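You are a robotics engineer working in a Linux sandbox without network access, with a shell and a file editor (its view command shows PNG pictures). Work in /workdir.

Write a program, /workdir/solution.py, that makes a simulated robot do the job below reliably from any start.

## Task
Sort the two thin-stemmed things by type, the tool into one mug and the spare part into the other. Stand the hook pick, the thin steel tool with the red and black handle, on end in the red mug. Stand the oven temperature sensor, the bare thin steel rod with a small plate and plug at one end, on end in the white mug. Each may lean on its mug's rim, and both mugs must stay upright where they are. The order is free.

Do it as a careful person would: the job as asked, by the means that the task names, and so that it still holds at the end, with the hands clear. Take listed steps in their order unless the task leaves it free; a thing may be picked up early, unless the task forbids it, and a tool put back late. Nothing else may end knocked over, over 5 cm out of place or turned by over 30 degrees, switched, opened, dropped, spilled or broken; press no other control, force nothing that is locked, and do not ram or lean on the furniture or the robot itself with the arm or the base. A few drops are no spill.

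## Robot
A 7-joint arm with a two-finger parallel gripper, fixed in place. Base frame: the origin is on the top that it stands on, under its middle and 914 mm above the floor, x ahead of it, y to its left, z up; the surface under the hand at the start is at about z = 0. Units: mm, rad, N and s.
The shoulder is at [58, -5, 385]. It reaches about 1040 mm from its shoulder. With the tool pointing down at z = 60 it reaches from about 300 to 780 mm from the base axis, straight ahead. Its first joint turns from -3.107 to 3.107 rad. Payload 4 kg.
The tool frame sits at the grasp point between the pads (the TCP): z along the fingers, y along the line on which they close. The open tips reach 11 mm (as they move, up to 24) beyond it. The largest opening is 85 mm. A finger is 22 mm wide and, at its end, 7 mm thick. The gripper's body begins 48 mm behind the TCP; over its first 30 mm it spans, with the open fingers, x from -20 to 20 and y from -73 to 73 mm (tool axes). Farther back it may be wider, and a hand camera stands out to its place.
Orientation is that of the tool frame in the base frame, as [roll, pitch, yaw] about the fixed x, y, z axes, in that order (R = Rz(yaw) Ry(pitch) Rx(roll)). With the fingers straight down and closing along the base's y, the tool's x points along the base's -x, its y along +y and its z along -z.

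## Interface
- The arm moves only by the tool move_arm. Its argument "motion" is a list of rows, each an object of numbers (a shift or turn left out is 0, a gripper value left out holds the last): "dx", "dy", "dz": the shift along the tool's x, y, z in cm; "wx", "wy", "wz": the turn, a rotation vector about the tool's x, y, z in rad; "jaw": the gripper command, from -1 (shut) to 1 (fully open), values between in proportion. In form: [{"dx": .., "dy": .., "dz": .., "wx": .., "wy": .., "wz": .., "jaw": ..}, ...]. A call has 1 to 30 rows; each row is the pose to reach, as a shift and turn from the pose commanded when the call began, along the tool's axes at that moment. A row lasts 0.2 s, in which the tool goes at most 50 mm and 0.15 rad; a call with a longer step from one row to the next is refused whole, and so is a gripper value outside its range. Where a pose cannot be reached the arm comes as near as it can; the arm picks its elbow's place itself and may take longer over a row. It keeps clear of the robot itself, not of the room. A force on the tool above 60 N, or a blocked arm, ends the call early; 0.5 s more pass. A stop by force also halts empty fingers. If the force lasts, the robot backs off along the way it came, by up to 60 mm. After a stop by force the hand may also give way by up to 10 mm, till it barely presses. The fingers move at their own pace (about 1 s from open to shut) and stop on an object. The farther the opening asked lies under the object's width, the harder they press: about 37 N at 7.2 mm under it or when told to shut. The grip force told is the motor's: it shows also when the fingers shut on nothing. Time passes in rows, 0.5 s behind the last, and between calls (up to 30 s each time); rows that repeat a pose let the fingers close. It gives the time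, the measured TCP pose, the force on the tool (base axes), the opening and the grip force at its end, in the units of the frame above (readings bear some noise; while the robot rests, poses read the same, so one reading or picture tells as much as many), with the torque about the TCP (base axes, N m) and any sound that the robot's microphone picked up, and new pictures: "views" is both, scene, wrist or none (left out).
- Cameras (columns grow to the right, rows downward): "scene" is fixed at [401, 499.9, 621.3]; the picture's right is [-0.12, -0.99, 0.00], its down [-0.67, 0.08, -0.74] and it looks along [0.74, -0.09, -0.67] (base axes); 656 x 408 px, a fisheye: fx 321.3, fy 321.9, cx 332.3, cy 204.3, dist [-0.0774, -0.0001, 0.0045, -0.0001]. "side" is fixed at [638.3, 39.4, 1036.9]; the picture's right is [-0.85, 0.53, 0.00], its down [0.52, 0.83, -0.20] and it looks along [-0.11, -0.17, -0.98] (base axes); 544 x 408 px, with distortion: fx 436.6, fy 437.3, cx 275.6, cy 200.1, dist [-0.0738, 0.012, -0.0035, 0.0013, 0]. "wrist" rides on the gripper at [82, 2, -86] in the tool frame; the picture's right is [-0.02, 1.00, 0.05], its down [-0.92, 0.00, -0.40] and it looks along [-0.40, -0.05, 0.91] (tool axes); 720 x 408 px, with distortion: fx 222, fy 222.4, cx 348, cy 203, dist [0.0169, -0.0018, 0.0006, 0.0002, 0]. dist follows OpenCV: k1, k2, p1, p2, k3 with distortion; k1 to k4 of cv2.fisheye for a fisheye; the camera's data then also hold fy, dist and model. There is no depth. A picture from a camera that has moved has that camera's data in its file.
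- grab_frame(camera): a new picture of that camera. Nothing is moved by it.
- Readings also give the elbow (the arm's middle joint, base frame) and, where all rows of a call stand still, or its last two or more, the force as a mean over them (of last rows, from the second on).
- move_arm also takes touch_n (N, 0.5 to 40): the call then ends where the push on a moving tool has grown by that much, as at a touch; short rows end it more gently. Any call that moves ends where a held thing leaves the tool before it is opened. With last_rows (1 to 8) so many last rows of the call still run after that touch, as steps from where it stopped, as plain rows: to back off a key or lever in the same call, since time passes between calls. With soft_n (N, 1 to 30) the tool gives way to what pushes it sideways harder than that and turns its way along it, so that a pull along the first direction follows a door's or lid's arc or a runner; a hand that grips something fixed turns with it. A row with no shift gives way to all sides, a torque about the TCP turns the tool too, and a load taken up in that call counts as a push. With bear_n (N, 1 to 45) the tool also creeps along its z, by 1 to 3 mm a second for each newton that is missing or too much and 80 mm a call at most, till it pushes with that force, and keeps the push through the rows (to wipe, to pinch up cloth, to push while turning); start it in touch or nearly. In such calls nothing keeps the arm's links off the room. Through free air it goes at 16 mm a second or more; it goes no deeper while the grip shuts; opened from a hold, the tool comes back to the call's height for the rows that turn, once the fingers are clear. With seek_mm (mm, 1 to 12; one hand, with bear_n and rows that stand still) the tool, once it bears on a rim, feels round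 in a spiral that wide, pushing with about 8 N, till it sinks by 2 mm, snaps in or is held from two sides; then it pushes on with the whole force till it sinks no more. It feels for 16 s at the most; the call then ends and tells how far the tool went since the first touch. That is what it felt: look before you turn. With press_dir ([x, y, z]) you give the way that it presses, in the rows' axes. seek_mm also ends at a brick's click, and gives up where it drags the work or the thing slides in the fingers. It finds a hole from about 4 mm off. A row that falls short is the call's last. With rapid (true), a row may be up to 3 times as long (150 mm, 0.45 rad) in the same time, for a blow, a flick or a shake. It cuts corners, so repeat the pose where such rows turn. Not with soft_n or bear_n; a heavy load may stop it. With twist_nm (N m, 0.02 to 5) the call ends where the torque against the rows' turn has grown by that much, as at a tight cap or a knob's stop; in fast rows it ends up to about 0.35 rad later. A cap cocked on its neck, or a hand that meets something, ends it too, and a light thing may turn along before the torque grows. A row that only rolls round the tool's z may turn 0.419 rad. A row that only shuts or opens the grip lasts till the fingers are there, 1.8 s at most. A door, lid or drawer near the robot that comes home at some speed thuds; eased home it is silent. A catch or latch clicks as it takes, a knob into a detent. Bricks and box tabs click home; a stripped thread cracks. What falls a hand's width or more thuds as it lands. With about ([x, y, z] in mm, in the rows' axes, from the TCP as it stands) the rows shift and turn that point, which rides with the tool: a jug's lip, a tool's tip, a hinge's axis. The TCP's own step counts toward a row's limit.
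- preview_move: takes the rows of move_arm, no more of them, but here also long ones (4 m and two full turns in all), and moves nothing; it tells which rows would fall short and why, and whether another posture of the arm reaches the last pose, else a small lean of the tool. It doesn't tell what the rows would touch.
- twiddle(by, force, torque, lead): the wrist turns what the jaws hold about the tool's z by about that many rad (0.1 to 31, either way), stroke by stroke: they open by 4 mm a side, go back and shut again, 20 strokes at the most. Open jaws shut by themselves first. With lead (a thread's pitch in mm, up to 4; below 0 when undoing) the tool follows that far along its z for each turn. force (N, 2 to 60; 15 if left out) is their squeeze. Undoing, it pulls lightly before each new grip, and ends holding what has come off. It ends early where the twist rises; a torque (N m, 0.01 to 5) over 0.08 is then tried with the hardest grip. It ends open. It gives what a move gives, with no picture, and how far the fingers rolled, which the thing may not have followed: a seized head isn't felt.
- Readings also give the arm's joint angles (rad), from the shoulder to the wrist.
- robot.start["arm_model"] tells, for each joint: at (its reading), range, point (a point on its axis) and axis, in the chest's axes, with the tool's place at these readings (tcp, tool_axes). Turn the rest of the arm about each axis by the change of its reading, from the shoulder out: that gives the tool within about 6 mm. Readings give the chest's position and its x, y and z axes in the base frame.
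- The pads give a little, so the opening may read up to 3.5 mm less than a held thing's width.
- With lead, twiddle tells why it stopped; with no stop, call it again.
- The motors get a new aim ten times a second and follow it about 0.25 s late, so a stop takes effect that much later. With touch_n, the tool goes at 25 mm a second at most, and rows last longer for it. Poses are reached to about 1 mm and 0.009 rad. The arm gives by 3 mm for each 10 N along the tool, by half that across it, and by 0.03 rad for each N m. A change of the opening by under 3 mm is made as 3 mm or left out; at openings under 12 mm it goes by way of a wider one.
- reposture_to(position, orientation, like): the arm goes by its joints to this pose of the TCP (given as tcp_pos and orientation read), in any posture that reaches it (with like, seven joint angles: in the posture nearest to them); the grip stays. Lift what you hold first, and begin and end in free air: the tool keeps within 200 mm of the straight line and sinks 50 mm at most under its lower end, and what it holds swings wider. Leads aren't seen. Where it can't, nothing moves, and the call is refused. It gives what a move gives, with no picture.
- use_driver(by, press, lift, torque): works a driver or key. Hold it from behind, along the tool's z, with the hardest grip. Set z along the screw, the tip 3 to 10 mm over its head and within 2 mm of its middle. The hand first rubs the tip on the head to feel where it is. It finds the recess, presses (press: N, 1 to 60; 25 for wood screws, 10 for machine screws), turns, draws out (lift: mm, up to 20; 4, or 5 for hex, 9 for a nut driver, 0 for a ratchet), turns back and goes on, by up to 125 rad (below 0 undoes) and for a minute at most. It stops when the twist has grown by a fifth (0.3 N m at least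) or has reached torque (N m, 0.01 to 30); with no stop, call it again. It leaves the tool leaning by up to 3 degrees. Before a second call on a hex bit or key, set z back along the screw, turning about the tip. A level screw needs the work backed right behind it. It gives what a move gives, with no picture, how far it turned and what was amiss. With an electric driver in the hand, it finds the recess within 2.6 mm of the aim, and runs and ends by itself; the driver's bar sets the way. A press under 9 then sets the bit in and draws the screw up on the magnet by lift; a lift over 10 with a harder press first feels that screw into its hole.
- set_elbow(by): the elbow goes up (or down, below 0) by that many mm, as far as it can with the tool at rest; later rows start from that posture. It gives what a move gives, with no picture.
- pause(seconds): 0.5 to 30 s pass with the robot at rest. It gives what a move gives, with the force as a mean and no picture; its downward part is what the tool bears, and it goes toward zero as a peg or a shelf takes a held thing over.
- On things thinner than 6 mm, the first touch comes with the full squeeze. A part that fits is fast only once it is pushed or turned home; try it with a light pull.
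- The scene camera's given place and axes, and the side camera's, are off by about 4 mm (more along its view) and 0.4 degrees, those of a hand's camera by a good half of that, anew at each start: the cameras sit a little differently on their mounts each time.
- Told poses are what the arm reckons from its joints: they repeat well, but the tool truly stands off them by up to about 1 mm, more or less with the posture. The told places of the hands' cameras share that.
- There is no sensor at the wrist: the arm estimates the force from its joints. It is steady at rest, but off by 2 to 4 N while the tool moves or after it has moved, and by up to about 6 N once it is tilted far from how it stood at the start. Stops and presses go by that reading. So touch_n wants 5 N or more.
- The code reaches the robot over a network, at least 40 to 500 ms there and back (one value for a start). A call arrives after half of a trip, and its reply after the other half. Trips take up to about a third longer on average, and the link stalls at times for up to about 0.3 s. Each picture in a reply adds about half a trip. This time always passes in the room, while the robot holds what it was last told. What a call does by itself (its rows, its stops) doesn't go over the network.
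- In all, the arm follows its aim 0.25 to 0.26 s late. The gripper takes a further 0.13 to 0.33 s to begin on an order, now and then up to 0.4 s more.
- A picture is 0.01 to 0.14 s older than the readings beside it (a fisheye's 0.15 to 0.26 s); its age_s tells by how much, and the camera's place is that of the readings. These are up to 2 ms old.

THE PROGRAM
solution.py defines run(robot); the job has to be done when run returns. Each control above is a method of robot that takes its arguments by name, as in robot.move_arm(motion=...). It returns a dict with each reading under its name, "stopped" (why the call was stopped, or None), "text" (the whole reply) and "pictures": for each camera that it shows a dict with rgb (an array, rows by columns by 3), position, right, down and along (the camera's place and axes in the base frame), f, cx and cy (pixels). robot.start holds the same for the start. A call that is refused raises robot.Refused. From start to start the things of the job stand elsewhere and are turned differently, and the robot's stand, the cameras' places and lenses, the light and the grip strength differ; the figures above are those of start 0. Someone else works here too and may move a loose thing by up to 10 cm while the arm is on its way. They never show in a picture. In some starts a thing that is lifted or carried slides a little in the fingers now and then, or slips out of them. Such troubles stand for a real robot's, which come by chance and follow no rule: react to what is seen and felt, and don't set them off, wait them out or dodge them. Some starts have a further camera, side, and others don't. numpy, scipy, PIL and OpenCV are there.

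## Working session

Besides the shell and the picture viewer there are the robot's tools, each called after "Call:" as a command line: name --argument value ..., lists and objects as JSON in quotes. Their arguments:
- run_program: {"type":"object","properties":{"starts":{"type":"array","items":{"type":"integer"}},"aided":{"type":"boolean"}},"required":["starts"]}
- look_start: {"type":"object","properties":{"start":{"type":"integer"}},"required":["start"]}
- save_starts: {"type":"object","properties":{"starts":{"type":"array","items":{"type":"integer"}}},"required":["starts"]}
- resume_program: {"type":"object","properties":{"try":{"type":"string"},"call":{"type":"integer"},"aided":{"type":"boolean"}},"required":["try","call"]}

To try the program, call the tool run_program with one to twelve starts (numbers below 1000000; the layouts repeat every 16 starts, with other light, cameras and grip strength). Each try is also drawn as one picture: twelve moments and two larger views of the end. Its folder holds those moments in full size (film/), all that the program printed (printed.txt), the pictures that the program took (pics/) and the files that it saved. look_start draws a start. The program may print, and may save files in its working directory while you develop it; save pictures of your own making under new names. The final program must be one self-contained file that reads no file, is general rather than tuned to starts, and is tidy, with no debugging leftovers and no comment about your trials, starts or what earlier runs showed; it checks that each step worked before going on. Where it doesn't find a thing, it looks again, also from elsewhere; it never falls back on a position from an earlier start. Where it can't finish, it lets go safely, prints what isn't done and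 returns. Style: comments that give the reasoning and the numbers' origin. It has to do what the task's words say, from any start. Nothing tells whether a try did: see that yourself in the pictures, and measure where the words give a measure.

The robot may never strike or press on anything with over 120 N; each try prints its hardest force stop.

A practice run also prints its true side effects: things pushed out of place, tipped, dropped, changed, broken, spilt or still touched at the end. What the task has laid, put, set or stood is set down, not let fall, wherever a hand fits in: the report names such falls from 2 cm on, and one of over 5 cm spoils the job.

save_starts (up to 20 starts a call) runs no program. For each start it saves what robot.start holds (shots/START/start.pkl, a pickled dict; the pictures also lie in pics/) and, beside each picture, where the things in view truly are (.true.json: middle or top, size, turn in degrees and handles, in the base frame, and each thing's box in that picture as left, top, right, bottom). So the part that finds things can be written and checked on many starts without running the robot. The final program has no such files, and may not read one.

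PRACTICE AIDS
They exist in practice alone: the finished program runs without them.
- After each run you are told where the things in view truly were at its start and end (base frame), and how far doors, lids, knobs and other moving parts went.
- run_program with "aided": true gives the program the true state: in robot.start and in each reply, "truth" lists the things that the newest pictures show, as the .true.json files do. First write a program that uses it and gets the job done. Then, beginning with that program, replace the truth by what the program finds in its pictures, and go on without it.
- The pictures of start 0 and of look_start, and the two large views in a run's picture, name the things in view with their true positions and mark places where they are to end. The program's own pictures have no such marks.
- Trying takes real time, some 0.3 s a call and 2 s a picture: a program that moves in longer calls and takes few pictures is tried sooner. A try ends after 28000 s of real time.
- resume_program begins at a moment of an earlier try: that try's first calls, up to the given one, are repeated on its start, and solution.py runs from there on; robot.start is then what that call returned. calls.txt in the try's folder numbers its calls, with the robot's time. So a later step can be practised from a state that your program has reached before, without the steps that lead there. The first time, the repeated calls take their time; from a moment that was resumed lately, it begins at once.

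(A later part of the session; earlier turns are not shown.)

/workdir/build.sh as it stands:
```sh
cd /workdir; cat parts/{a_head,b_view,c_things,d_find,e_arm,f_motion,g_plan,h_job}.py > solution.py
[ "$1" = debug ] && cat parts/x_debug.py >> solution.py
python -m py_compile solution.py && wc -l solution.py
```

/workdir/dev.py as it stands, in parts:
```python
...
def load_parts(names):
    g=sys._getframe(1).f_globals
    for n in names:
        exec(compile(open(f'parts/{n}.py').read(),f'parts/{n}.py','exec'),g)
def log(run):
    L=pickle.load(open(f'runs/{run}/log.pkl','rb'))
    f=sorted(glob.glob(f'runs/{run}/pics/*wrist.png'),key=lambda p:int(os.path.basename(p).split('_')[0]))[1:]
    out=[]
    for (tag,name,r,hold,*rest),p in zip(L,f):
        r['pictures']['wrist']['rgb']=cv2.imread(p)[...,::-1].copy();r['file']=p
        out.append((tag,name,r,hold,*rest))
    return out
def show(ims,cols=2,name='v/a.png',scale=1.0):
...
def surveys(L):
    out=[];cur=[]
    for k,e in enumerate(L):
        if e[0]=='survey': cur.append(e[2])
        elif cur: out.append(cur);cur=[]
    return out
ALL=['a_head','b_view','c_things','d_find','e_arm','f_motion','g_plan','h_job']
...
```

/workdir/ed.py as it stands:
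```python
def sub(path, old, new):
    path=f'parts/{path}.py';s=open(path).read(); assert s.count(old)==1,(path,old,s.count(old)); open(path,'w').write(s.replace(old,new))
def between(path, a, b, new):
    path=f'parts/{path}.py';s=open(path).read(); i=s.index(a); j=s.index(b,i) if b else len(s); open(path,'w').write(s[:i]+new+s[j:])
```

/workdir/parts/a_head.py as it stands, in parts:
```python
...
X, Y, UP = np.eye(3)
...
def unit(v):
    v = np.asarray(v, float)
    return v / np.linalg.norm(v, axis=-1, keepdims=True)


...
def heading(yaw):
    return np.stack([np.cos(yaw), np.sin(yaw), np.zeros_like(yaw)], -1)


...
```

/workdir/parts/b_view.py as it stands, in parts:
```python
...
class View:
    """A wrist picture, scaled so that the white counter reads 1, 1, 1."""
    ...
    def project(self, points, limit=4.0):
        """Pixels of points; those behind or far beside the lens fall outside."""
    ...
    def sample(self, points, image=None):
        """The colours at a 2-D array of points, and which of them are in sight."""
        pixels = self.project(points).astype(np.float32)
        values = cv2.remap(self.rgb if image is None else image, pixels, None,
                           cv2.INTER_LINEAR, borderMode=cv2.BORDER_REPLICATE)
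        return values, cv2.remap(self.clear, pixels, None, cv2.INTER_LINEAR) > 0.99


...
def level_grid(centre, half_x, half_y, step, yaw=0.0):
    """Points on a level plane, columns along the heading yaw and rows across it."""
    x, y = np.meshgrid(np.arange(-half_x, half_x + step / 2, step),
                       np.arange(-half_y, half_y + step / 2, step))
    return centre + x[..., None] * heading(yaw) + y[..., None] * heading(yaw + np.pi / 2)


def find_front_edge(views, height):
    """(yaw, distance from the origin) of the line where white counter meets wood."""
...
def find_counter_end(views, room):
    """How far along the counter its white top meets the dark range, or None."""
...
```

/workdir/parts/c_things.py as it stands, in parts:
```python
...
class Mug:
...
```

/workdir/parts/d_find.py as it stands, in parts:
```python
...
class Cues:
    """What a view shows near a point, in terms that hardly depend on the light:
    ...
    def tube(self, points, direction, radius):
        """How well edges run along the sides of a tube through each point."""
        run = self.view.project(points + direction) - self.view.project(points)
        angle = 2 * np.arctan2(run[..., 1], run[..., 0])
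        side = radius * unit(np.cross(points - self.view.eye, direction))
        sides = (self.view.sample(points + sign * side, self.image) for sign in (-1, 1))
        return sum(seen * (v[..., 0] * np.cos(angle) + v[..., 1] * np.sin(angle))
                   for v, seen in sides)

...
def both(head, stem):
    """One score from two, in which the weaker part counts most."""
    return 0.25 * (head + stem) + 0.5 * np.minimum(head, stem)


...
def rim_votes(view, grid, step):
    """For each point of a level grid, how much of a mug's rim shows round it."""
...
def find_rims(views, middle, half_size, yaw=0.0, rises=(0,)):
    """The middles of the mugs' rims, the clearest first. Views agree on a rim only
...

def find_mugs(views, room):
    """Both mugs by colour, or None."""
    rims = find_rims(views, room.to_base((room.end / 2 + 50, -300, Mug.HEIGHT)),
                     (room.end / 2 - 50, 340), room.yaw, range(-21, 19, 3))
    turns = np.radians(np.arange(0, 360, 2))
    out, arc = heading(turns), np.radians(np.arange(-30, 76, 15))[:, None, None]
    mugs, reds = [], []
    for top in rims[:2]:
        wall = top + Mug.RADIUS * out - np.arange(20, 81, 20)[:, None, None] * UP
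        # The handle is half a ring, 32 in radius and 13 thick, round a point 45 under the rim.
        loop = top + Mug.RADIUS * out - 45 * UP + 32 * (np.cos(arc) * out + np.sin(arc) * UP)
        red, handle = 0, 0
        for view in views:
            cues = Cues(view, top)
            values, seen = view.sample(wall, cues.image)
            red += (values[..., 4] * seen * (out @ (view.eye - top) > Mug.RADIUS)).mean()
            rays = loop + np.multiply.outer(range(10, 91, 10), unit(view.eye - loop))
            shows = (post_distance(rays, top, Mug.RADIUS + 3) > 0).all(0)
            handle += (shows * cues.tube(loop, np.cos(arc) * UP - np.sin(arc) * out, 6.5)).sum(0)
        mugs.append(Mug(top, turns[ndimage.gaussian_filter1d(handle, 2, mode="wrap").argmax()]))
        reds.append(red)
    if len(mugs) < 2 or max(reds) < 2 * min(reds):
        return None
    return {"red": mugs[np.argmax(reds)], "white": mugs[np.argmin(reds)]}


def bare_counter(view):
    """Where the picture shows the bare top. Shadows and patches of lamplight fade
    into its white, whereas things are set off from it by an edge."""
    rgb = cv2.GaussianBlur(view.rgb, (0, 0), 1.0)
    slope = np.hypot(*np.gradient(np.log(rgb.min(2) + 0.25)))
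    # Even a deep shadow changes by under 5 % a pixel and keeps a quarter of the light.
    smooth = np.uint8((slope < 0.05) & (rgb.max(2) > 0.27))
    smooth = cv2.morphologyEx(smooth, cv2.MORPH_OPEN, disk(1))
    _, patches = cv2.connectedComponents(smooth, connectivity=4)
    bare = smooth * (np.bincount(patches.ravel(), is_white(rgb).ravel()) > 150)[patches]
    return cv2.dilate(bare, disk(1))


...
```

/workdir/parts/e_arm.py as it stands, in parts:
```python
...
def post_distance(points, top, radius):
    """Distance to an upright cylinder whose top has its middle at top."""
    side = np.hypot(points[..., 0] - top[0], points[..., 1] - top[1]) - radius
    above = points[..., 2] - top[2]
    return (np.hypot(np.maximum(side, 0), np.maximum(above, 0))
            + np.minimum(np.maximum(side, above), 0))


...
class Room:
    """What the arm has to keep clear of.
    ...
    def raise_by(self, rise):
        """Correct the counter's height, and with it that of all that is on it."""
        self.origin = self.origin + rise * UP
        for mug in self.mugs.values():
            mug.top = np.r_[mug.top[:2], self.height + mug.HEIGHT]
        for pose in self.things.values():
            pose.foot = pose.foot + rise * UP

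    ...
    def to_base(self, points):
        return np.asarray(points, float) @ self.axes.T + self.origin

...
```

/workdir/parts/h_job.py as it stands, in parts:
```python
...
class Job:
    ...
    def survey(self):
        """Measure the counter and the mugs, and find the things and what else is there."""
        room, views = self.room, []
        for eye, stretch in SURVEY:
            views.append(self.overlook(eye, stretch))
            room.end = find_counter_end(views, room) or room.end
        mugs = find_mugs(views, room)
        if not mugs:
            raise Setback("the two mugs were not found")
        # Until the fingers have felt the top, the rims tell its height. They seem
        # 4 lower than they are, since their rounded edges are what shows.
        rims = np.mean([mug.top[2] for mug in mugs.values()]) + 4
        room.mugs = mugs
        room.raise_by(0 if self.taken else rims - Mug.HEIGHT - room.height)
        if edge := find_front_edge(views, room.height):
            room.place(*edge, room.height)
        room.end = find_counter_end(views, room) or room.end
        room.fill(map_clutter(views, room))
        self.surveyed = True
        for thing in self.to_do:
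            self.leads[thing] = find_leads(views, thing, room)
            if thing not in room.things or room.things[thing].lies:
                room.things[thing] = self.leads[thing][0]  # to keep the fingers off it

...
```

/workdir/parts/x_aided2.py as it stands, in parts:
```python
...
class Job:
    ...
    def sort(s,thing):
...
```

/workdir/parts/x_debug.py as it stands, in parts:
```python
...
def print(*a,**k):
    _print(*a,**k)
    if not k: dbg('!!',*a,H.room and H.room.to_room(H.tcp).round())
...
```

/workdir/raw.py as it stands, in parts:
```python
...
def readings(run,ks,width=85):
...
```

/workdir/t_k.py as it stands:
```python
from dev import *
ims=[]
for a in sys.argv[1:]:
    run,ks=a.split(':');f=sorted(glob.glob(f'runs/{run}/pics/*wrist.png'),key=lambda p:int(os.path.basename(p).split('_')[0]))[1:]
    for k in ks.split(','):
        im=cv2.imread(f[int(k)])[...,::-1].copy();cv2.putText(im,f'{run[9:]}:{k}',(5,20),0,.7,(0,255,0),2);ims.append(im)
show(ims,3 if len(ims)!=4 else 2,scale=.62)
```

```bash
cd /workdir && export OMP_NUM_THREADS=1 OPENBLAS_NUM_THREADS=1 && cat > t_handle.py <<'E'
from dev import *; import raw,json
load_parts(ALL)
np.set_printoptions(precision=1,suppress=True,linewidth=200)
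MUGS={0:((489,14,-177),(466,-107,-72)),1:((470,68,-167),(458,-78,59)),2:((511,90,-14),(482,-141,-51)),3:((520,67,-120),(472,-145,-143)),4:((291,-214,150),(151,-344,146)),5:((507,116,-39),(496,-100,121)),6:((449,52,118),(390,-101,159)),7:((271,-251,127),(117,-366,108)),8:((357,-297,123),(155,-470,45)),9:((507,-25,-64),(443,-254,-166)),10:((474,96,-177),(453,-46,55)),11:((475,64,-70),(448,-105,-174)),12:((494,21,49),(472,-128,-177)),13:((446,-11,-122),(432,-143,-177)),14:((327,-205,-53),(146,-338,60)),15:((379,-43,-119),(354,-166,180))}
D={}
for d in sorted(sum((glob.glob(f'runs/{p}_start*') for p in('008','009','010','012','015','016','017')),[])):
    run=d[5:];n=int(run.split('start')[1])
    if os.path.exists(d+'/log.pkl'):
        L=log(run);rs=surveys(L)[0][:4];s=L[0][4] or L[1][4] or L[2][4];room=Room(s['yaw'],0);room.origin=s['origin']
    else:
        st,rs=raw.readings(run,range(4));e=find_front_edge([View(st)],0)
        if not e: print(run,'no edge');continue
        room=Room(*e)
    views=[View(r) for r in rs];room.end=find_counter_end(views,room) or room.end
    m=find_mugs(views,room);o=[]
    for c,(x,y,a) in zip(('red','white'),MUGS[n%16]):
        o+=[(m[c].top[:2]-(np.array([x,y])-19*heading(np.radians(a))[:2])).round(),round((np.degrees(m[c].handle)-a+180)%360-180)]
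    print(run,n%16,*o);D[run]=(rs,{c:(m[c].top,t[2]) for c,t in zip(('red','white'),MUGS[n%16])})
pickle.dump(D,open('handles.pkl','wb'))
E
time python t_handle.py
```

```text
bash:  8190 Killed                     python t_handle.py

real	1m55.561s
user	1m44.574s
sys	0m10.039s
```

```bash
cd /workdir && export OMP_NUM_THREADS=1 OPENBLAS_NUM_THREADS=1 && free -m; cat /sys/fs/cgroup/memory.max 2>/dev/null; sed -i 's/(m\[c\].top,t\[2\])/(m[c].top.copy(),t[2])/; s/print(run,n%16,\*o)/print(run,n%16,*o,resource.getrusage(0).ru_maxrss>>10,flush=True)/; s/import raw,json/import raw,json,resource/' t_handle.py; time python t_handle.py
```

```text
               total        used        free      shared  buff/cache   available
Mem:            3984         241        3841          13          51        3743
Swap:              0           0           0
008_start0 0 [-3.  1.] 3 [-1. -3.] 0 464
008_start7 7 [-2. -0.] 3 [-4. -3.] -2 531
009_start1 1 [-2.  3.] 3 [-0. -2.] 1 535
009_start13 13 [-0.  4.] 2 [ 1. -1.] 1 566
009_start14 14 [ 1. -3.] -1 [-1. -4.] 0 566
009_start15 15 [-2. -5.] -3 [-0. -3.] 0 566
009_start23 7 [0. 1.] 1 [-2.  1.] 0 566
009_start4 4 [-1. -1.] 0 [-3.  1.] 0 566
009_start5 5 [0. 0.] -1 [-1. -0.] 1 589
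009_start9 9 [ 1. -5.] 2 [-1. -4.] -2 598
010_start16 0 [ 2. -2.] 1 [ 4. -3.] -2 598
010_start18 2 [ 2. -2.] -2 [ 0. -3.] -1 618
010_start19 3 [-0. -2.] -2 [-1. -2.] 1 621
010_start22 6 [1. 0.] 4 [-2. -2.] -1 621
010_start24 8 [-0. -0.] 5 [1. 0.] 3 621
010_start26 10 [ 2. -4.] 5 [ 1. -6.] 9 621
010_start27 11 [1. 1.] -2 [-1. -0.] 2 621
010_start28 12 [-0.  4.] -7 [ 1. -9.] -3 641
012_start17 1 [ 0. -1.] 1 [ 1. -3.] -1 641
012_start20 4 [-3. -1.] 0 [-2. -2.] 2 641
012_start21 5 [ 2. -3.] -5 [ 0. -2.] 1 641
012_start25 9 [ 2. -0.] 4 [ 0. -1.] -4 641
012_start29 13 [-2.  2.] 0 [-2.  3.] -1 641
012_start30 14 [-3. -0.] -3 [-9. -2.] 2 641
012_start31 15 [-3. -2.] -1 [-1. -2.] 2 641
012_start34 2 [-1. -3.] 0 [-1. -2.] 1 646
012_start35 3 [-2. -1.] 2 [-1. -7.] 1 667
012_start39 7 [-3.  1.] 5 [-1. -1.] -2 667
012_start4 4 [-1. -1.] 0 [-3. -1.] -2 667
012_start40 8 [-0.  1.] 1 [-3. -0.] 1 667
015_start5011 3 [ 0. -0.] 2 [ 0. -2.] 105 688
015_start5037 13 [3. 3.] 0 [-2. -8.] -1 695
015_start53 5 [-1. -0.] 1 [-3.  2.] 3 728
015_start6 6 [2. 0.] 2 [-1. -2.] 1 728
016_start100 4 [-1.  1.] 2 [-1.  4.] 4 728
016_start101 5 [-2.  0.] 3 [-2.  0.] 3 728
016_start102 6 [3. 2.] 4 [1. 2.] -1 728
016_start103 7 [-2.  1.] 1 [-2.  1.] 4 728
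016_start104 8 [-3. -1.] 3 [-3. -3.] -1 728
016_start105 9 [ 3. -2.] 4 [-1. -1.] 2 728
016_start106 10 [-2.  2.] 1 [ 2. -6.] -1 728
016_start107 11 [-2. -2.] 0 [-2. -5.] 0 728
016_start108 12 [-0.  2.] 1 [ 0. -2.] 1 740
016_start109 13 [-1. -4.] 2 [-5. -7.] -1 740
016_start110 14 [-0. -2.] -5 [-4. -5.] 2 740
016_start111 15 [-4.  1.] -1 [ -8. -10.] 162 740
017_start112 0 [-3. -3.] 3 [-2. -6.] 0 745
017_start113 1 [-2. -0.] 1 [-2. -0.] -1 762
017_start114 2 [-1. -1.] -2 [-3. -5.] 1 762
017_start115 3 [-2.  0.] 0 [-4. -3.] 3 772
017_start70016 0 [-3. -1.] 3 [ 0. -2.] -4 772
017_start70017 1 [-2. -1.] 3 [-0.  0.] 1 775
017_start70018 2 [ 2. -3.] -2 [ 0. -1.] 1 775
017_start70019 3 [-1. -2.] -2 [-2. -2.] 103 786
017_start70020 4 [-2. -2.] 2 [-4. -3.] 0 786
017_start70021 5 [ 2. -3.] -1 [-0. -1.] 1 797
017_start70022 6 [ 3. -1.] 2 [ 2. -0.] 143 799
017_start70023 7 [1. 2.] 1 [1. 2.] 2 799
real	2m25.340s
user	2m18.564s
sys	0m10.:00s
```

```bash
cd /workdir && export OMP_NUM_THREADS=1 OPENBLAS_NUM_THREADS=1 && cat > t_h2.py <<'E'
from dev import *
load_parts(ALL)
D=pickle.load(open('handles.pkl','rb'))
turns = np.radians(np.arange(0, 360, 2))
out, arc = heading(turns), np.radians(np.arange(-30, 76, 15))[:, None, None]
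ims=[]
for run in ['015_start5011','016_start111','017_start70019','017_start70022']:
    rs,m=D[run];top,a=m['white'];loop = top + Mug.RADIUS * out - 45 * UP + 32 * (np.cos(arc) * out + np.sin(arc) * UP)
    H=[]
    for r in rs:
        view=View(r);cues=Cues(view,top)
        rays = loop + np.multiply.outer(range(10, 91, 10), unit(view.eye - loop))
        shows = (post_distance(rays, top, Mug.RADIUS + 3) > 0).all(0)
        H.append((shows * cues.tube(loop, np.cos(arc) * UP - np.sin(arc) * out, 6.5)).sum(0))
    b=ndimage.gaussian_filter1d(sum(H),2,mode='wrap').argmax()
    for r in rs:
        view=View(r);c=np.int32(view.project(top-40*UP))
        im=(np.clip(view.rgb,0,1.25)*200).astype(np.uint8);im=cv2.copyMakeBorder(im,70,70,70,70,0)[c[1]:c[1]+140,c[0]:c[0]+140];im=cv2.resize(im,None,fx=2,fy=2)
        for k,col in((b,(255,0,0)),(a%360//2,(0,200,0))):
            for p in view.project(loop[:,k]): cv2.circle(im,tuple(np.int32((p-c+70)*2).tolist()),1,col,-1)
        ims.append(im)
    im=np.full((280,360,3),255,np.uint8)
    for h,col in zip(H+[sum(H)],[(255,0,0),(0,160,0),(0,0,255),(200,150,0),(0,0,0)]): cv2.polylines(im,[np.int32(np.c_[np.arange(180)*2,200-10*h])],False,col)
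    cv2.line(im,(a%360,0),(a%360,280),(0,200,0));ims.append(im)
show(ims,5,scale=.85)
E
python t_h2.py
```

```text
(no output)
```

View /workdir/v/a.png

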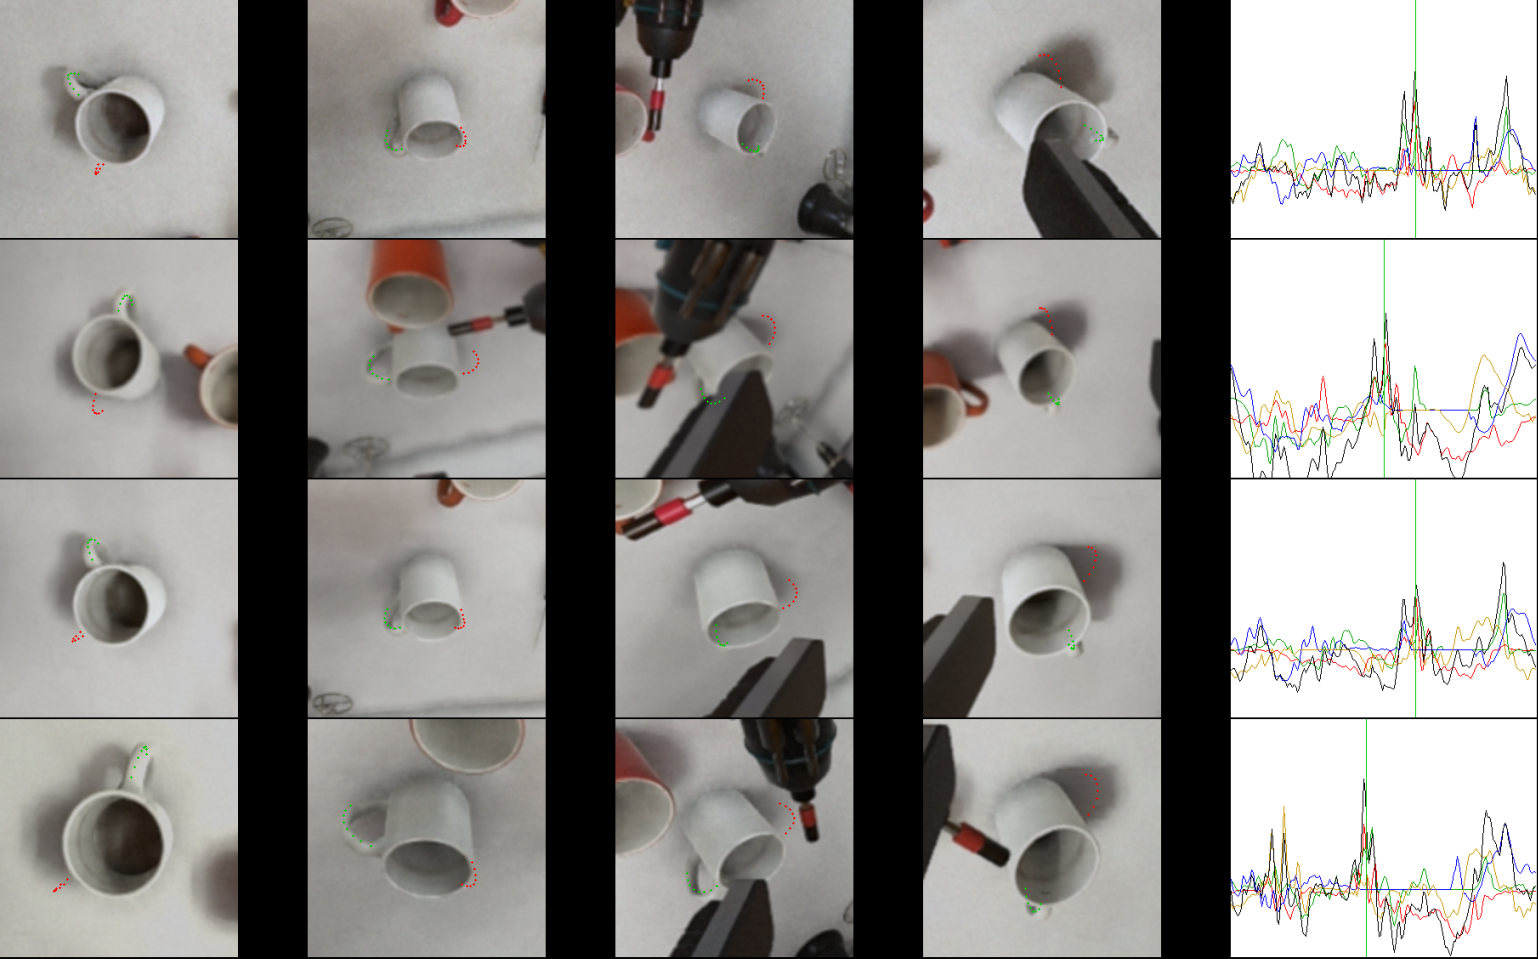

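```bash
cd /workdir && export OMP_NUM_THREADS=1 OPENBLAS_NUM_THREADS=1 && cat > t_h3.py <<'E'
from dev import *
load_parts(ALL)
D=pickle.load(open('handles.pkl','rb'))
turns = np.radians(np.arange(0, 360, 2))
out, arc = heading(turns), np.radians(np.arange(-30, 76, 15))[:, None, None]
def tube(self, points, direction, radius):
    run = self.view.project(points + direction) - self.view.project(points)
    angle = 2 * np.arctan2(run[..., 1], run[..., 0])
    side = radius * unit(np.cross(points - self.view.eye, direction))
    sides = (self.view.sample(points + sign * side, self.image) for sign in (-1, 1))
    return np.array([seen * (v[..., 0] * np.cos(angle) + v[..., 1] * np.sin(angle)) for v, seen in sides])
R=[]
for run,(rs,m) in D.items():
  views=[View(r) for r in rs]
  for c,(top,a) in m.items():
    T=[];W=[]
    for view in views:
        cues=Cues(view,top);t=[]
        for rad in(28,32,36):
            loop = top + Mug.RADIUS * out - 45 * UP + rad * (np.cos(arc) * out + np.sin(arc) * UP)
            rays = loop + np.multiply.outer(range(10, 91, 10), unit(view.eye - loop))
            shows = (post_distance(rays, top, Mug.RADIUS + 3) > 0).all(0)
            rays = loop + np.multiply.outer(range(-60, 91, 10), unit(view.eye - loop))
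            beside = (post_distance(rays, top, Mug.RADIUS + 7) > 0).all(0)
            x=tube(cues,loop, np.cos(arc) * UP - np.sin(arc) * out, 6.5)
            t.append([shows*x,beside*x])
        T.append(t);W.append(unit(view.eye-top)[2])
    R.append((run,c,a,np.float32(T),np.array(W)))
pickle.dump(R,open('h3.pkl','wb'))
E
python t_h3.py; cat > t_h4.py <<'E'
import pickle,numpy as np,itertools
from scipy import ndimage
R=pickle.load(open('h3.pkl','rb'));deg=np.arange(0,360,2)
res=[]
for mask,comb,rad,sig,pw in itertools.product((0,1),('sum','both','min'),('one','max'),(.1,1,2),(0,2,4)):
    M=[]
    for run,c,a,T,W in R:
        t=T[:,:,mask] # view,rad,side,arc,turn
        t={'sum':t.sum(2),'min':t.min(2),'both':.25*t.sum(2)+.5*t.min(2)}[comb].sum(2)
        t=t[:,1] if rad=='one' else t.max(1)
        v=ndimage.gaussian_filter1d(W**pw@t,sig,mode='wrap');d=abs((deg-a+180)%360-180)
        M.append(v[d>24].max()/v[d<=10].max())
    M=np.sort(M);res.append((M[-3:].mean(),mask,comb,rad,sig,pw,M[-4:].round(2),np.median(M).round(2)))
res.sort(key=lambda r:r[0])
for r in res[:14]+[r for r in res if r[1:6]==(0,'sum','one',2,0)]: print(*r[1:])
E
python t_h4.py
```

```text
0 both max 1 2 [0.49 0.53 0.55 0.56] 0.17
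0 both max 1 4 [0.48 0.49 0.58 0.59] 0.15
0 both max 0.1 2 [0.49 0.5  0.59 0.64] 0.19
0 both max 2 2 [0.52 0.52 0.6  0.62] 0.16
0 sum max 0.1 4 [0.55 0.57 0.59 0.59] 0.27
0 both one 1 4 [0.45 0.46 0.5  0.84] -0.01
0 sum one 1 4 [0.5  0.55 0.59 0.66] 0.2
0 sum max 1 4 [0.56 0.58 0.59 0.65] 0.27
0 both max 2 4 [0.51 0.53 0.61 0.7 ] 0.12
0 sum one 0.1 4 [0.53 0.59 0.63 0.64] 0.19
0 sum max 0.1 2 [0.54 0.59 0.64 0.66] 0.29
0 both one 0.1 2 [0.5  0.51 0.67 0.72] 0.09
0 both max 0.1 4 [0.46 0.53 0.67 0.73] 0.15
0 sum max 1 2 [0.59 0.63 0.65 0.67] 0.29
0 sum one 2 0 [1.03 1.05 1.15 1.52] 0.31
```

```bash
cd /workdir && export OMP_NUM_THREADS=1 OPENBLAS_NUM_THREADS=1 && cat > t_h5.py <<'E'
from dev import *
load_parts(ALL)
np.set_printoptions(precision=0,suppress=True,linewidth=200)
exec([l for l in open('t_handle.py') if l.startswith('MUGS')][0])
Z={0:47,1:44,2:47,3:45,4:47,5:44,6:46,7:40,8:42,9:43,10:46,11:41,12:47,13:38,14:44,15:45}
D=pickle.load(open('handles.pkl','rb'));E=[]
for run,(rs,m) in D.items():
  views=[View(r) for r in rs];n=int(run.split('start')[1])%16
  for (c,(top,a)),(x,y,_) in zip(m.items(),MUGS[n]):
    true=np.array([x,y,Z[n]+47])-19*heading(np.radians(a))
    grids=np.array([level_grid(np.r_[top[:2],95+r],75,75,1.5) for r in range(-21,19,3)])
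    V=np.array([[rim_votes(v,g,1.5) for g in grids] for v in views])[:,:,35:-35,35:-35];grids=grids[:,35:-35,35:-35]
    W=np.array([unit(v.eye-top)[2] for v in views])
    e=[top-true]
    for v in(V.mean(0),np.tensordot(W**2,V,1),np.tensordot(W**4,V,1),np.tensordot(W**2,np.maximum(V,0)**2,1)):
        e.append(grids[np.unravel_index(v.argmax(),v.shape)]-true)
    E.append(e)
    if np.linalg.norm(np.array(e)[:,:2],axis=1).max()>6.5: print(run,c,*e,(100*V.reshape(4,-1).max(1)),100*W)
E=np.array(E);np.set_printoptions(precision=1)
d=np.linalg.norm(E[...,:2],axis=-1);print(d.mean(0),d.max(0),E[...,2].mean(0),E[...,2].std(0),E[...,2].min(0),E[...,2].max(0))
E
time python t_h5.py
```

```text
010_start26 white [ 1. -6. -7.] [ 1. -6. -7.] [ 1. -6. -7.] [ 1. -7. -7.] [  1.  -9. -10.] [70. 53.  0. 37.] [91. 68. 63. 76.]
010_start28 white [  1.  -9. -11.] [-0. -9. -8.] [ 1. -9. -8.] [ 1. -7. -2.] [ 1. -7. -2.] [75. 60.  4. 26.] [95. 66. 62. 82.]
012_start30 white [-9. -2. -8.] [-6. -0. -5.] [-6. -0. -5.] [-6. -0. -5.] [-9. -2. -8.] [65. 59. 53. 52.] [81. 61. 58. 72.]
012_start35 white [-1. -7. -6.] [-1. -5. -6.] [-1. -7. -6.] [-1. -7. -6.] [-1. -7. -6.] [74. 64. 38. 32.] [89. 68. 64. 83.]
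015_start5037 white [-2. -8. -5.] [-0. -0.  1.] [-2. -6. -5.] [-2. -8. -5.] [-2. -8. -5.] [74. 63. 57. 54.] [95. 70. 67. 75.]
016_start106 white [  2.  -6. -10.] [ 2. -4. -7.] [ 2. -4. -7.] [ 2. -4. -7.] [  4.  -6. -10.] [75. 42. 25.  8.] [96. 72. 63. 77.]
016_start107 white [-2. -5. -8.] [-2. -2. -5.] [-2. -4. -5.] [-1. -5. -8.] [ -1.  -7. -11.] [76. 64. 61. 60.] [96. 67. 62. 81.]
016_start109 white [ -5.  -7. -11.] [ -3.  -7. -11.] [ -5.  -7. -11.] [ -5.  -6. -11.] [ -5.  -7. -11.] [71. 47. 46. 59.] [90. 66. 60. 76.]
016_start110 white [-4. -5. -5.] [-4. -4. -5.] [-4. -5. -5.] [-2. -4. -2.] [-4. -5. -5.] [72. 57. 53. 49.] [89. 62. 56. 72.]
016_start111 white [ -8. -10. -15.] [ -8. -10. -15.] [ -8. -11. -15.] [ -6. -11. -15.] [ -6. -11. -15.] [67. 54.  4. 59.] [93. 63. 60. 81.]
[3.1 2.8 3.  3.1 3.2] [12.6 12.6 13.8 13.  13. ] [-2.7 -2.3 -2.5 -2.4 -2.8] [4.5 4.1 4.2 4.4 4.4] [-17. -17. -17. -17. -17.] [8. 8. 8. 8. 8.]
real	0m23.763s
user	0m23.560s
sys	0m0.184s
```

```bash
cd /workdir && export OMP_NUM_THREADS=1 OPENBLAS_NUM_THREADS=1 && cat > t_h6.py <<'E'
from dev import *
load_parts(ALL)
np.set_printoptions(precision=1,suppress=True,linewidth=200)
exec([l for l in open('t_handle.py') if l.startswith('MUGS')][0])
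Z={0:47,1:44,2:47,3:45,4:47,5:44,6:46,7:40,8:42,9:43,10:46,11:41,12:47,13:38,14:44,15:45}
D=pickle.load(open('handles.pkl','rb'));E=[];H=[]
for run,(rs,m) in D.items():
  views=[View(r) for r in rs];n=int(run.split('start')[1])%16
  hs=np.array([t[2] for t,_ in m.values()]);H.append(np.r_[hs,hs.mean(),hs.max()]-Z[n]-47)
  for (c,(top,a)),(x,y,_) in zip(m.items(),MUGS[n]):
    true=np.array([x,y,Z[n]+47])-19*heading(np.radians(a))
    steep=[max(views,key=lambda v:unit(v.eye-top)[2])]
    E.append([top-true]+[(find_rims(vs,np.r_[top[:2],h],(66,66))+[top])[0]-true for vs in(views,steep) for h in(hs.mean(),hs.mean()+2,hs.mean()+4,hs.max())])
E=np.array(E);d=np.linalg.norm(E[...,:2],axis=-1);print(d.mean(0),np.sort(d,0)[-4:],sep='\n');H=np.array(H);print(H.mean(0),H.std(0),H.min(0),H.max(0))
E
time python t_h6.py; grep -h -o '"name": "mug"[^}]*' shots/{100,101,111,106}/pics/000_side.true.json | cut -c1-200; python - <<'E'
import json,glob
for n in range(16):
    for f in glob.glob(f'shots/{n}/pics/*.true.json')[:1]:
        j=json.load(open(f));j=j if isinstance(j,list) else [v for v in j.values() if isinstance(v,list)][0]
        print(n,[(t['size'],t['foot_top_z']) for t in j if t['name']=='mug'])
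E
```

```text
[3.1 3.1 2.7 2.7 2.7 4.  3.7 3.6 3.9]
[[ 8.7  8.7  7.2  5.8  6.3  9.   9.   7.5  7.8]
 [ 9.   8.7  7.4  6.   6.7  9.3  9.   7.6  9. ]
 [ 9.5  8.9  7.4  6.7  7.4  9.8  9.   9.   9. ]
 [12.6 10.5  8.   7.4  8.7 13.8 12.4 12.4 12.4]]
[-3.1 -2.4 -2.7 -1.4] [4.7 4.3 4.1 3.9] [-17.  -15.  -12.5 -11. ] [8.  7.  6.5 8. ]
"name": "mug", "centre": [291.0, -214.0, 47.0], "size": [116.0, 78.0, 95.0], "yaw": 150.0, "tilt": 0, "foot_top_z": [-1.0, 94.0], "handles": [[244.0, -187.0, 55.0]], "box": [278, 197, 309, 244]
"name": "mug", "centre": [151.0, -344.0, 47.0], "size": [116.0, 78.0, 95.0], "yaw": 146.0, "tilt": 0, "foot_top_z": [-1.0, 94.0], "handles": [[107.0, -313.0, 55.0]], "box": [206, 169, 235, 216]
"name": "mug", "centre": [507.0, 116.0, 44.0], "size": [116.0, 78.0, 95.0], "yaw": -39.0, "tilt": 0, "foot_top_z": [-4.0, 91.0], "handles": [[548.0, 83.0, 52.0]], "box": [287, 203, 334, 244]
"name": "mug", "centre": [496.0, -100.0, 44.0], "size": [116.0, 78.0, 95.0], "yaw": 121.0, "tilt": 0, "foot_top_z": [-4.0, 91.0], "handles": [[468.0, -54.0, 52.0]], "box": [198, 175, 249, 217]
"name": "mug", "centre": [379.0, -43.0, 45.0], "size": [116.0, 78.0, 95.0], "yaw": -119.0, "tilt": 0, "foot_top_z": [-3.0, 92.0], "handles": [[353.0, -90.0, 53.0]], "box": [258, 242, 300, 299]
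"name": "mug", "centre": [354.0, -166.0, 45.0], "size": [116.0, 78.0, 95.0], "yaw": 180.0, "tilt": 0, "foot_top_z": [-3.0, 92.0], "handles": [[301.0, -166.0, 53.0]], "box": [263, 187, 317, 236]
"name": "mug", "centre": [474.0, 96.0, 46.0], "size": [116.0, 78.0, 95.0], "yaw": -177.0, "tilt": 0, "foot_top_z": [-1.0, 94.0], "handles": [[421.0, 94.0, 54.0]], "box": [236, 270, 297, 314]
"name": "mug", "centre": [453.0, -46.0, 46.0], "size": [116.0, 78.0, 95.0], "yaw": 55.0, "tilt": 0, "foot_top_z": [-1.0, 94.0], "handles": [[484.0, -2.0, 54.0]], "box": [271, 197, 319, 248]
0 [([116.0, 78.0, 95.0], [0.0, 95.0]), ([116.0, 78.0, 95.0], [0.0, 95.0])]
1 [([116.0, 78.0, 95.0], [-3.0, 92.0]), ([116.0, 78.0, 95.0], [-3.0, 92.0])]
2 [([116.0, 78.0, 95.0], [-1.0, 94.0]), ([116.0, 78.0, 95.0], [-1.0, 94.0])]
3 [([116.0, 78.0, 95.0], [-2.0, 93.0]), ([116.0, 78.0, 95.0], [-2.0, 93.0])]
4 [([116.0, 78.0, 95.0], [-1.0, 94.0]), ([116.0, 78.0, 95.0], [-1.0, 94.0])]
5 [([116.0, 78.0, 95.0], [-4.0, 91.0]), ([116.0, 78.0, 95.0], [-4.0, 91.0])]
6 [([116.0, 78.0, 95.0], [-1.0, 94.0]), ([116.0, 78.0, 95.0], [-1.0, 94.0])]
7 [([116.0, 78.0, 95.0], [-7.0, 88.0]), ([116.0, 78.0, 95.0], [-7.0, 88.0])]
8 [([116.0, 78.0, 95.0], [-5.0, 90.0]), ([116.0, 78.0, 95.0], [-5.0, 90.0])]
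9 [([116.0, 78.0, 95.0], [-4.0, 91.0]), ([116.0, 78.0, 95.0], [-4.0, 91.0])]
10 [([116.0, 78.0, 95.0], [-1.0, 94.0]), ([116.0, 78.0, 95.0], [-1.0, 94.0])]
11 [([116.0, 78.0, 95.0], [-6.0, 89.0]), ([116.0, 78.0, 95.0], [-6.0, 89.0])]
12 [([116.0, 78.0, 95.0], [-1.0, 94.0]), ([116.0, 78.0, 95.0], [-1.0, 94.0])]
13 [([116.0, 78.0, 95.0], [-10.0, 85.0]), ([116.0, 78.0, 95.0], [-10.0, 85.0])]
14 [([116.0, 78.0, 95.0], [-3.0, 92.0]), ([116.0, 78.0, 95.0], [-3.0, 92.0])]
15 [([116.0, 78.0, 95.0], [-3.0, 92.0]), ([116.0, 78.0, 95.0], [-3.0, 92.0])]
real	0m10.292s
user	0m10.173s
sys	0m0.116s
```

```bash
cd /workdir && export OMP_NUM_THREADS=1 OPENBLAS_NUM_THREADS=1 && cp -r parts parts_bak3 && python - <<'E'
from ed import *
sub('d_find','"""How well edges run along the sides of a tube through each point."""','"""How well edges run along both sides of a tube through each point."""')
sub('d_find','''        return sum(seen * (v[..., 0] * np.cos(angle) + v[..., 1] * np.sin(angle))
                   for v, seen in sides)''','''        return both(*(seen * (v[..., 0] * np.cos(angle) + v[..., 1] * np.sin(angle))
                      for v, seen in sides))''')
between('d_find','def find_mugs','def bare_counter','''def find_handle(views, top):
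    """The heading of a mug's handle, or None if that is in doubt. It is half a ring,
    13 thick and about 32 in radius, round a point of the wall 45 under the rim."""
    turns = np.radians(np.arange(0, 360, 2))
    out, arc = heading(turns), np.radians(np.arange(-30, 76, 15))[:, None, None]

    def ring(cues, radius):
        loop = top + Mug.RADIUS * out - 45 * UP + radius * (np.cos(arc) * out + np.sin(arc) * UP)
        rays = loop + np.multiply.outer(range(10, 91, 10), unit(cues.view.eye - loop))
        shows = (post_distance(rays, top, Mug.RADIUS + 3) > 0).all(0)
        return (shows * cues.tube(loop, np.cos(arc) * UP - np.sin(arc) * out, 6.5)).sum(0)

    votes = 0
    for view in views:
        # Steep views count most; in low ones the mug's own outline can pass for a handle.
        cues, weight = Cues(view, top), unit(view.eye - top)[2] ** 2
        votes += weight * np.max([ring(cues, radius) for radius in (28, 32, 36)], 0)
    votes = ndimage.gaussian_filter1d(votes, 1, mode="wrap")
    best = turns[votes.argmax()]
    rival = votes[out @ heading(best) < 0.9].max()
    return best if rival < 0.7 * votes.max() else None  # a shadow's edge scores up to half


def find_mugs(views, room):
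    """Both mugs by colour, or None."""
    rims = find_rims(views, room.to_base((room.end / 2 + 50, -300, Mug.HEIGHT)),
                     (room.end / 2 - 50, 340), room.yaw, range(-21, 19, 3))[:2]
    if len(rims) < 2:
        return None
    # The mugs are equally tall. Their rims seem 4 lower than they are, since the
    # rounded edges are what shows, so they are placed anew at the true height.
    height = np.mean(rims, 0)[2] + 4
    out, mugs, reds = heading(np.radians(np.arange(0, 360, 2))), [], []
    for x, y, _ in rims:
        top = np.array([x, y, height])
        top = (find_rims(views, top, (66, 66)) or [top])[0]
        wall = top + Mug.RADIUS * out - np.arange(20, 81, 20)[:, None, None] * UP
        red = 0
        for view in views:
            values, seen = view.sample(wall, Cues(view, top).image)
            red += (values[..., 4] * seen * (out @ (view.eye - top) > Mug.RADIUS)).mean()
        mugs.append(Mug(top, find_handle(views, top)))
        reds.append(red)
    if max(reds) < 2 * min(reds):
        return None
    return {"red": mugs[np.argmax(reds)], "white": mugs[np.argmin(reds)]}


''')
sub('h_job','''        # Until the fingers have felt the top, the rims tell its height. They seem
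        # 4 lower than they are, since their rounded edges are what shows.
        rims = np.mean([mug.top[2] for mug in mugs.values()]) + 4
        room.mugs = mugs
        room.raise_by(0 if self.taken else rims - Mug.HEIGHT - room.height)
''','''        room.mugs = mugs
        # Until the fingers have felt the top, the rims tell its height.
        room.raise_by(0 if self.taken else mugs["red"].top[2] - Mug.HEIGHT - room.height)
''')
E
bash build.sh; sed -e "s/^pickle.dump.*//" -e "s/round((np.degrees(m\[c\].handle)-a+180)%360-180)/None if m[c].handle is None else round((np.degrees(m[c].handle)-a+180)%360-180)/" t_handle.py > t_handle2.py; python t_handle2.py | cut -d' ' -f1,3- | sed 's/ [0-9]*$//; s/_start/:/; s/\.//g; s/  */ /g' | paste - - - 
```

```text
1573 solution.py
008:0 [-3 1] 1 [-1 -1] 0	008:7 [-0 -0] 1 [-2 -1] 0	009:1 [-2 4] 3 [-0 1] -1
009:13 [1 6] 2 [1 2] 5	009:14 [ 4 -1] -3 [ 2 -1] 0	009:15 [ 1 -2] -1 [-0 -2] 0
009:23 [2 1] 1 [1 3] 2	009:4 [-1 -2] 0 [1 1] 0	009:5 [2 0] 1 [-1 1] -1
009:9 [ 1 -4] 0 [-1 0] 0	010:16 [3 1] 1 [ 5 -1] -2	010:18 [2 1] -4 [ 2 -1] -1
010:19 [ 1 -4] -2 [-1 1] 3	010:22 [3 0] 4 [-1 -0] 1	010:24 [1 1] 3 [1 2] -3
010:26 [-1 -4] 1 [ 1 -6] 9	010:27 [2 2] -2 [-1 1] -2	010:28 [1 4] -7 [-0 -7] -1
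012:17 [0 0] 1 [2 1] -1	012:20 [-2 -1] 0 [ 1 -0] 2	012:21 [ 2 -1] -1 [ 0 -0] -1
012:25 [5 1] -2 [0 1] -2	012:29 [1 4] 2 [-0 5] 3	012:30 [-1 -0] -5 [-5 1] 2
012:31 [-0 -0] -1 [ 0 -0] 0	012:34 [1 0] -2 [-1 -2] 1	012:35 [-1 -1] 0 [-3 -1] 3
012:39 [2 1] 3 [-1 -1] 0	012:4 [-1 -2] 0 [1 2] 0	012:40 [-0 1] 1 [ 0 -0] -1
015:5011 [ 2 -3] -2 [ 0 -1] 1	015:5037 [4 3] 0 [1 1] 5	015:53 [-4 -0] 3 [-3 2] -1
015:6 [2 2] 2 [ 0 -0] -1	016:100 [ 0 -1] 0 [2 4] 6	016:101 [-2 0] 3 [-2 2] -1
016:102 [4 4] 4 [2 3] -1	016:103 [2 2] 3 [-1 1] 2	016:104 [-4 -2] -1 [-1 -4] -1
016:105 [3 1] None [-1 0] -2	016:106 [-2 2] 1 [ 1 -1] -1	016:107 [-2 -2] 0 [-2 1] 4
016:108 [3 2] 3 [ 0 -0] 3	016:109 [-1 -2] 2 [-3 -6] -3	016:110 [ 3 -3] -5 [-2 -4] 2
016:111 [-3 2] -1 [-5 -1] 6	017:112 [-4 -2] 1 [-2 -6] 2	017:113 [-2 1] 3 [-0 4] -1
017:114 [-1 2] -2 [-1 -4] -1	017:115 [-3 0] 2 [-3 0] 5	017:70016 [-3 1] 1 [ 0 -2] 0
017:70017 [-2 0] 3 [-0 0] 1	017:70018 [ 4 -0] -4 [2 0] -1	017:70019 [-1 -2] 0 [-0 -0] 1
017:70020 [-1 -2] 2 [-1 -0] 0	017:70021 [ 2 -2] -1 [-0 2] 1	017:70022 [3 0] 2 [4 1] -1
017:70023 [2 2] 1 [2 3] 2		
```

```bash
cd /workdir && head -60 runs/017_start70017/calls.txt | awk '{printf "%s:%s%s ", $1,$2,substr($4,1,1)}'; echo; ls runs/017_start70017/pics | grep wrist.png | head -16 | tr '\n' ' '; python t_k.py 017_start70017:4,5,6,7,8,9; bash build.sh debug
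```

```text
1:2.1r 2:2.9m 3:7.4r 4:11.7r 5:16.1r 6:16.8m 7:19.3r 8:21.6r 9:22.3m 10:24.2r 11:25.8r 12:26.6m 13:36.4r 14:38.1r 15:38.9m 16:42.3m 17:47.0r 18:49.3r 19:51.7r 20:53.0r 21:54.8r 22:55.9r 23:56.7m 24:58.4m 25:60.1m 26:64.8m 27:66.4m 28:68.1m 29:69.6m 30:70.4m 31:72.0m 32:76.5r 33:77.9r 34:79.5r 35:80.9r 36:82.8r 37:84.6r 38:86.5r 39:88.2r 40:89.8r 41:90.6m 42:94.2r 43:97.4r 44:98.2m 45:100.2r 46:101.0r 47:101.9r 48:102.7r 49:103.5r 50:104.4r 51:105.7r 52:106.4m 53:118.6r 54:120.3r 55:122.4r 56:124.5r 57:126.6r 58:128.4m 59:131.9m 60:133.2m 
000_wrist.png 002_wrist.png 008_wrist.png 012_wrist.png 015_wrist.png 020_wrist.png 031_wrist.png 040_wrist.png 055_wrist.png 059_wrist.png 068_wrist.png 088_wrist.png 093_wrist.png 096_wrist.png 100_wrist.png 104_wrist.png 1638 solution.py
```

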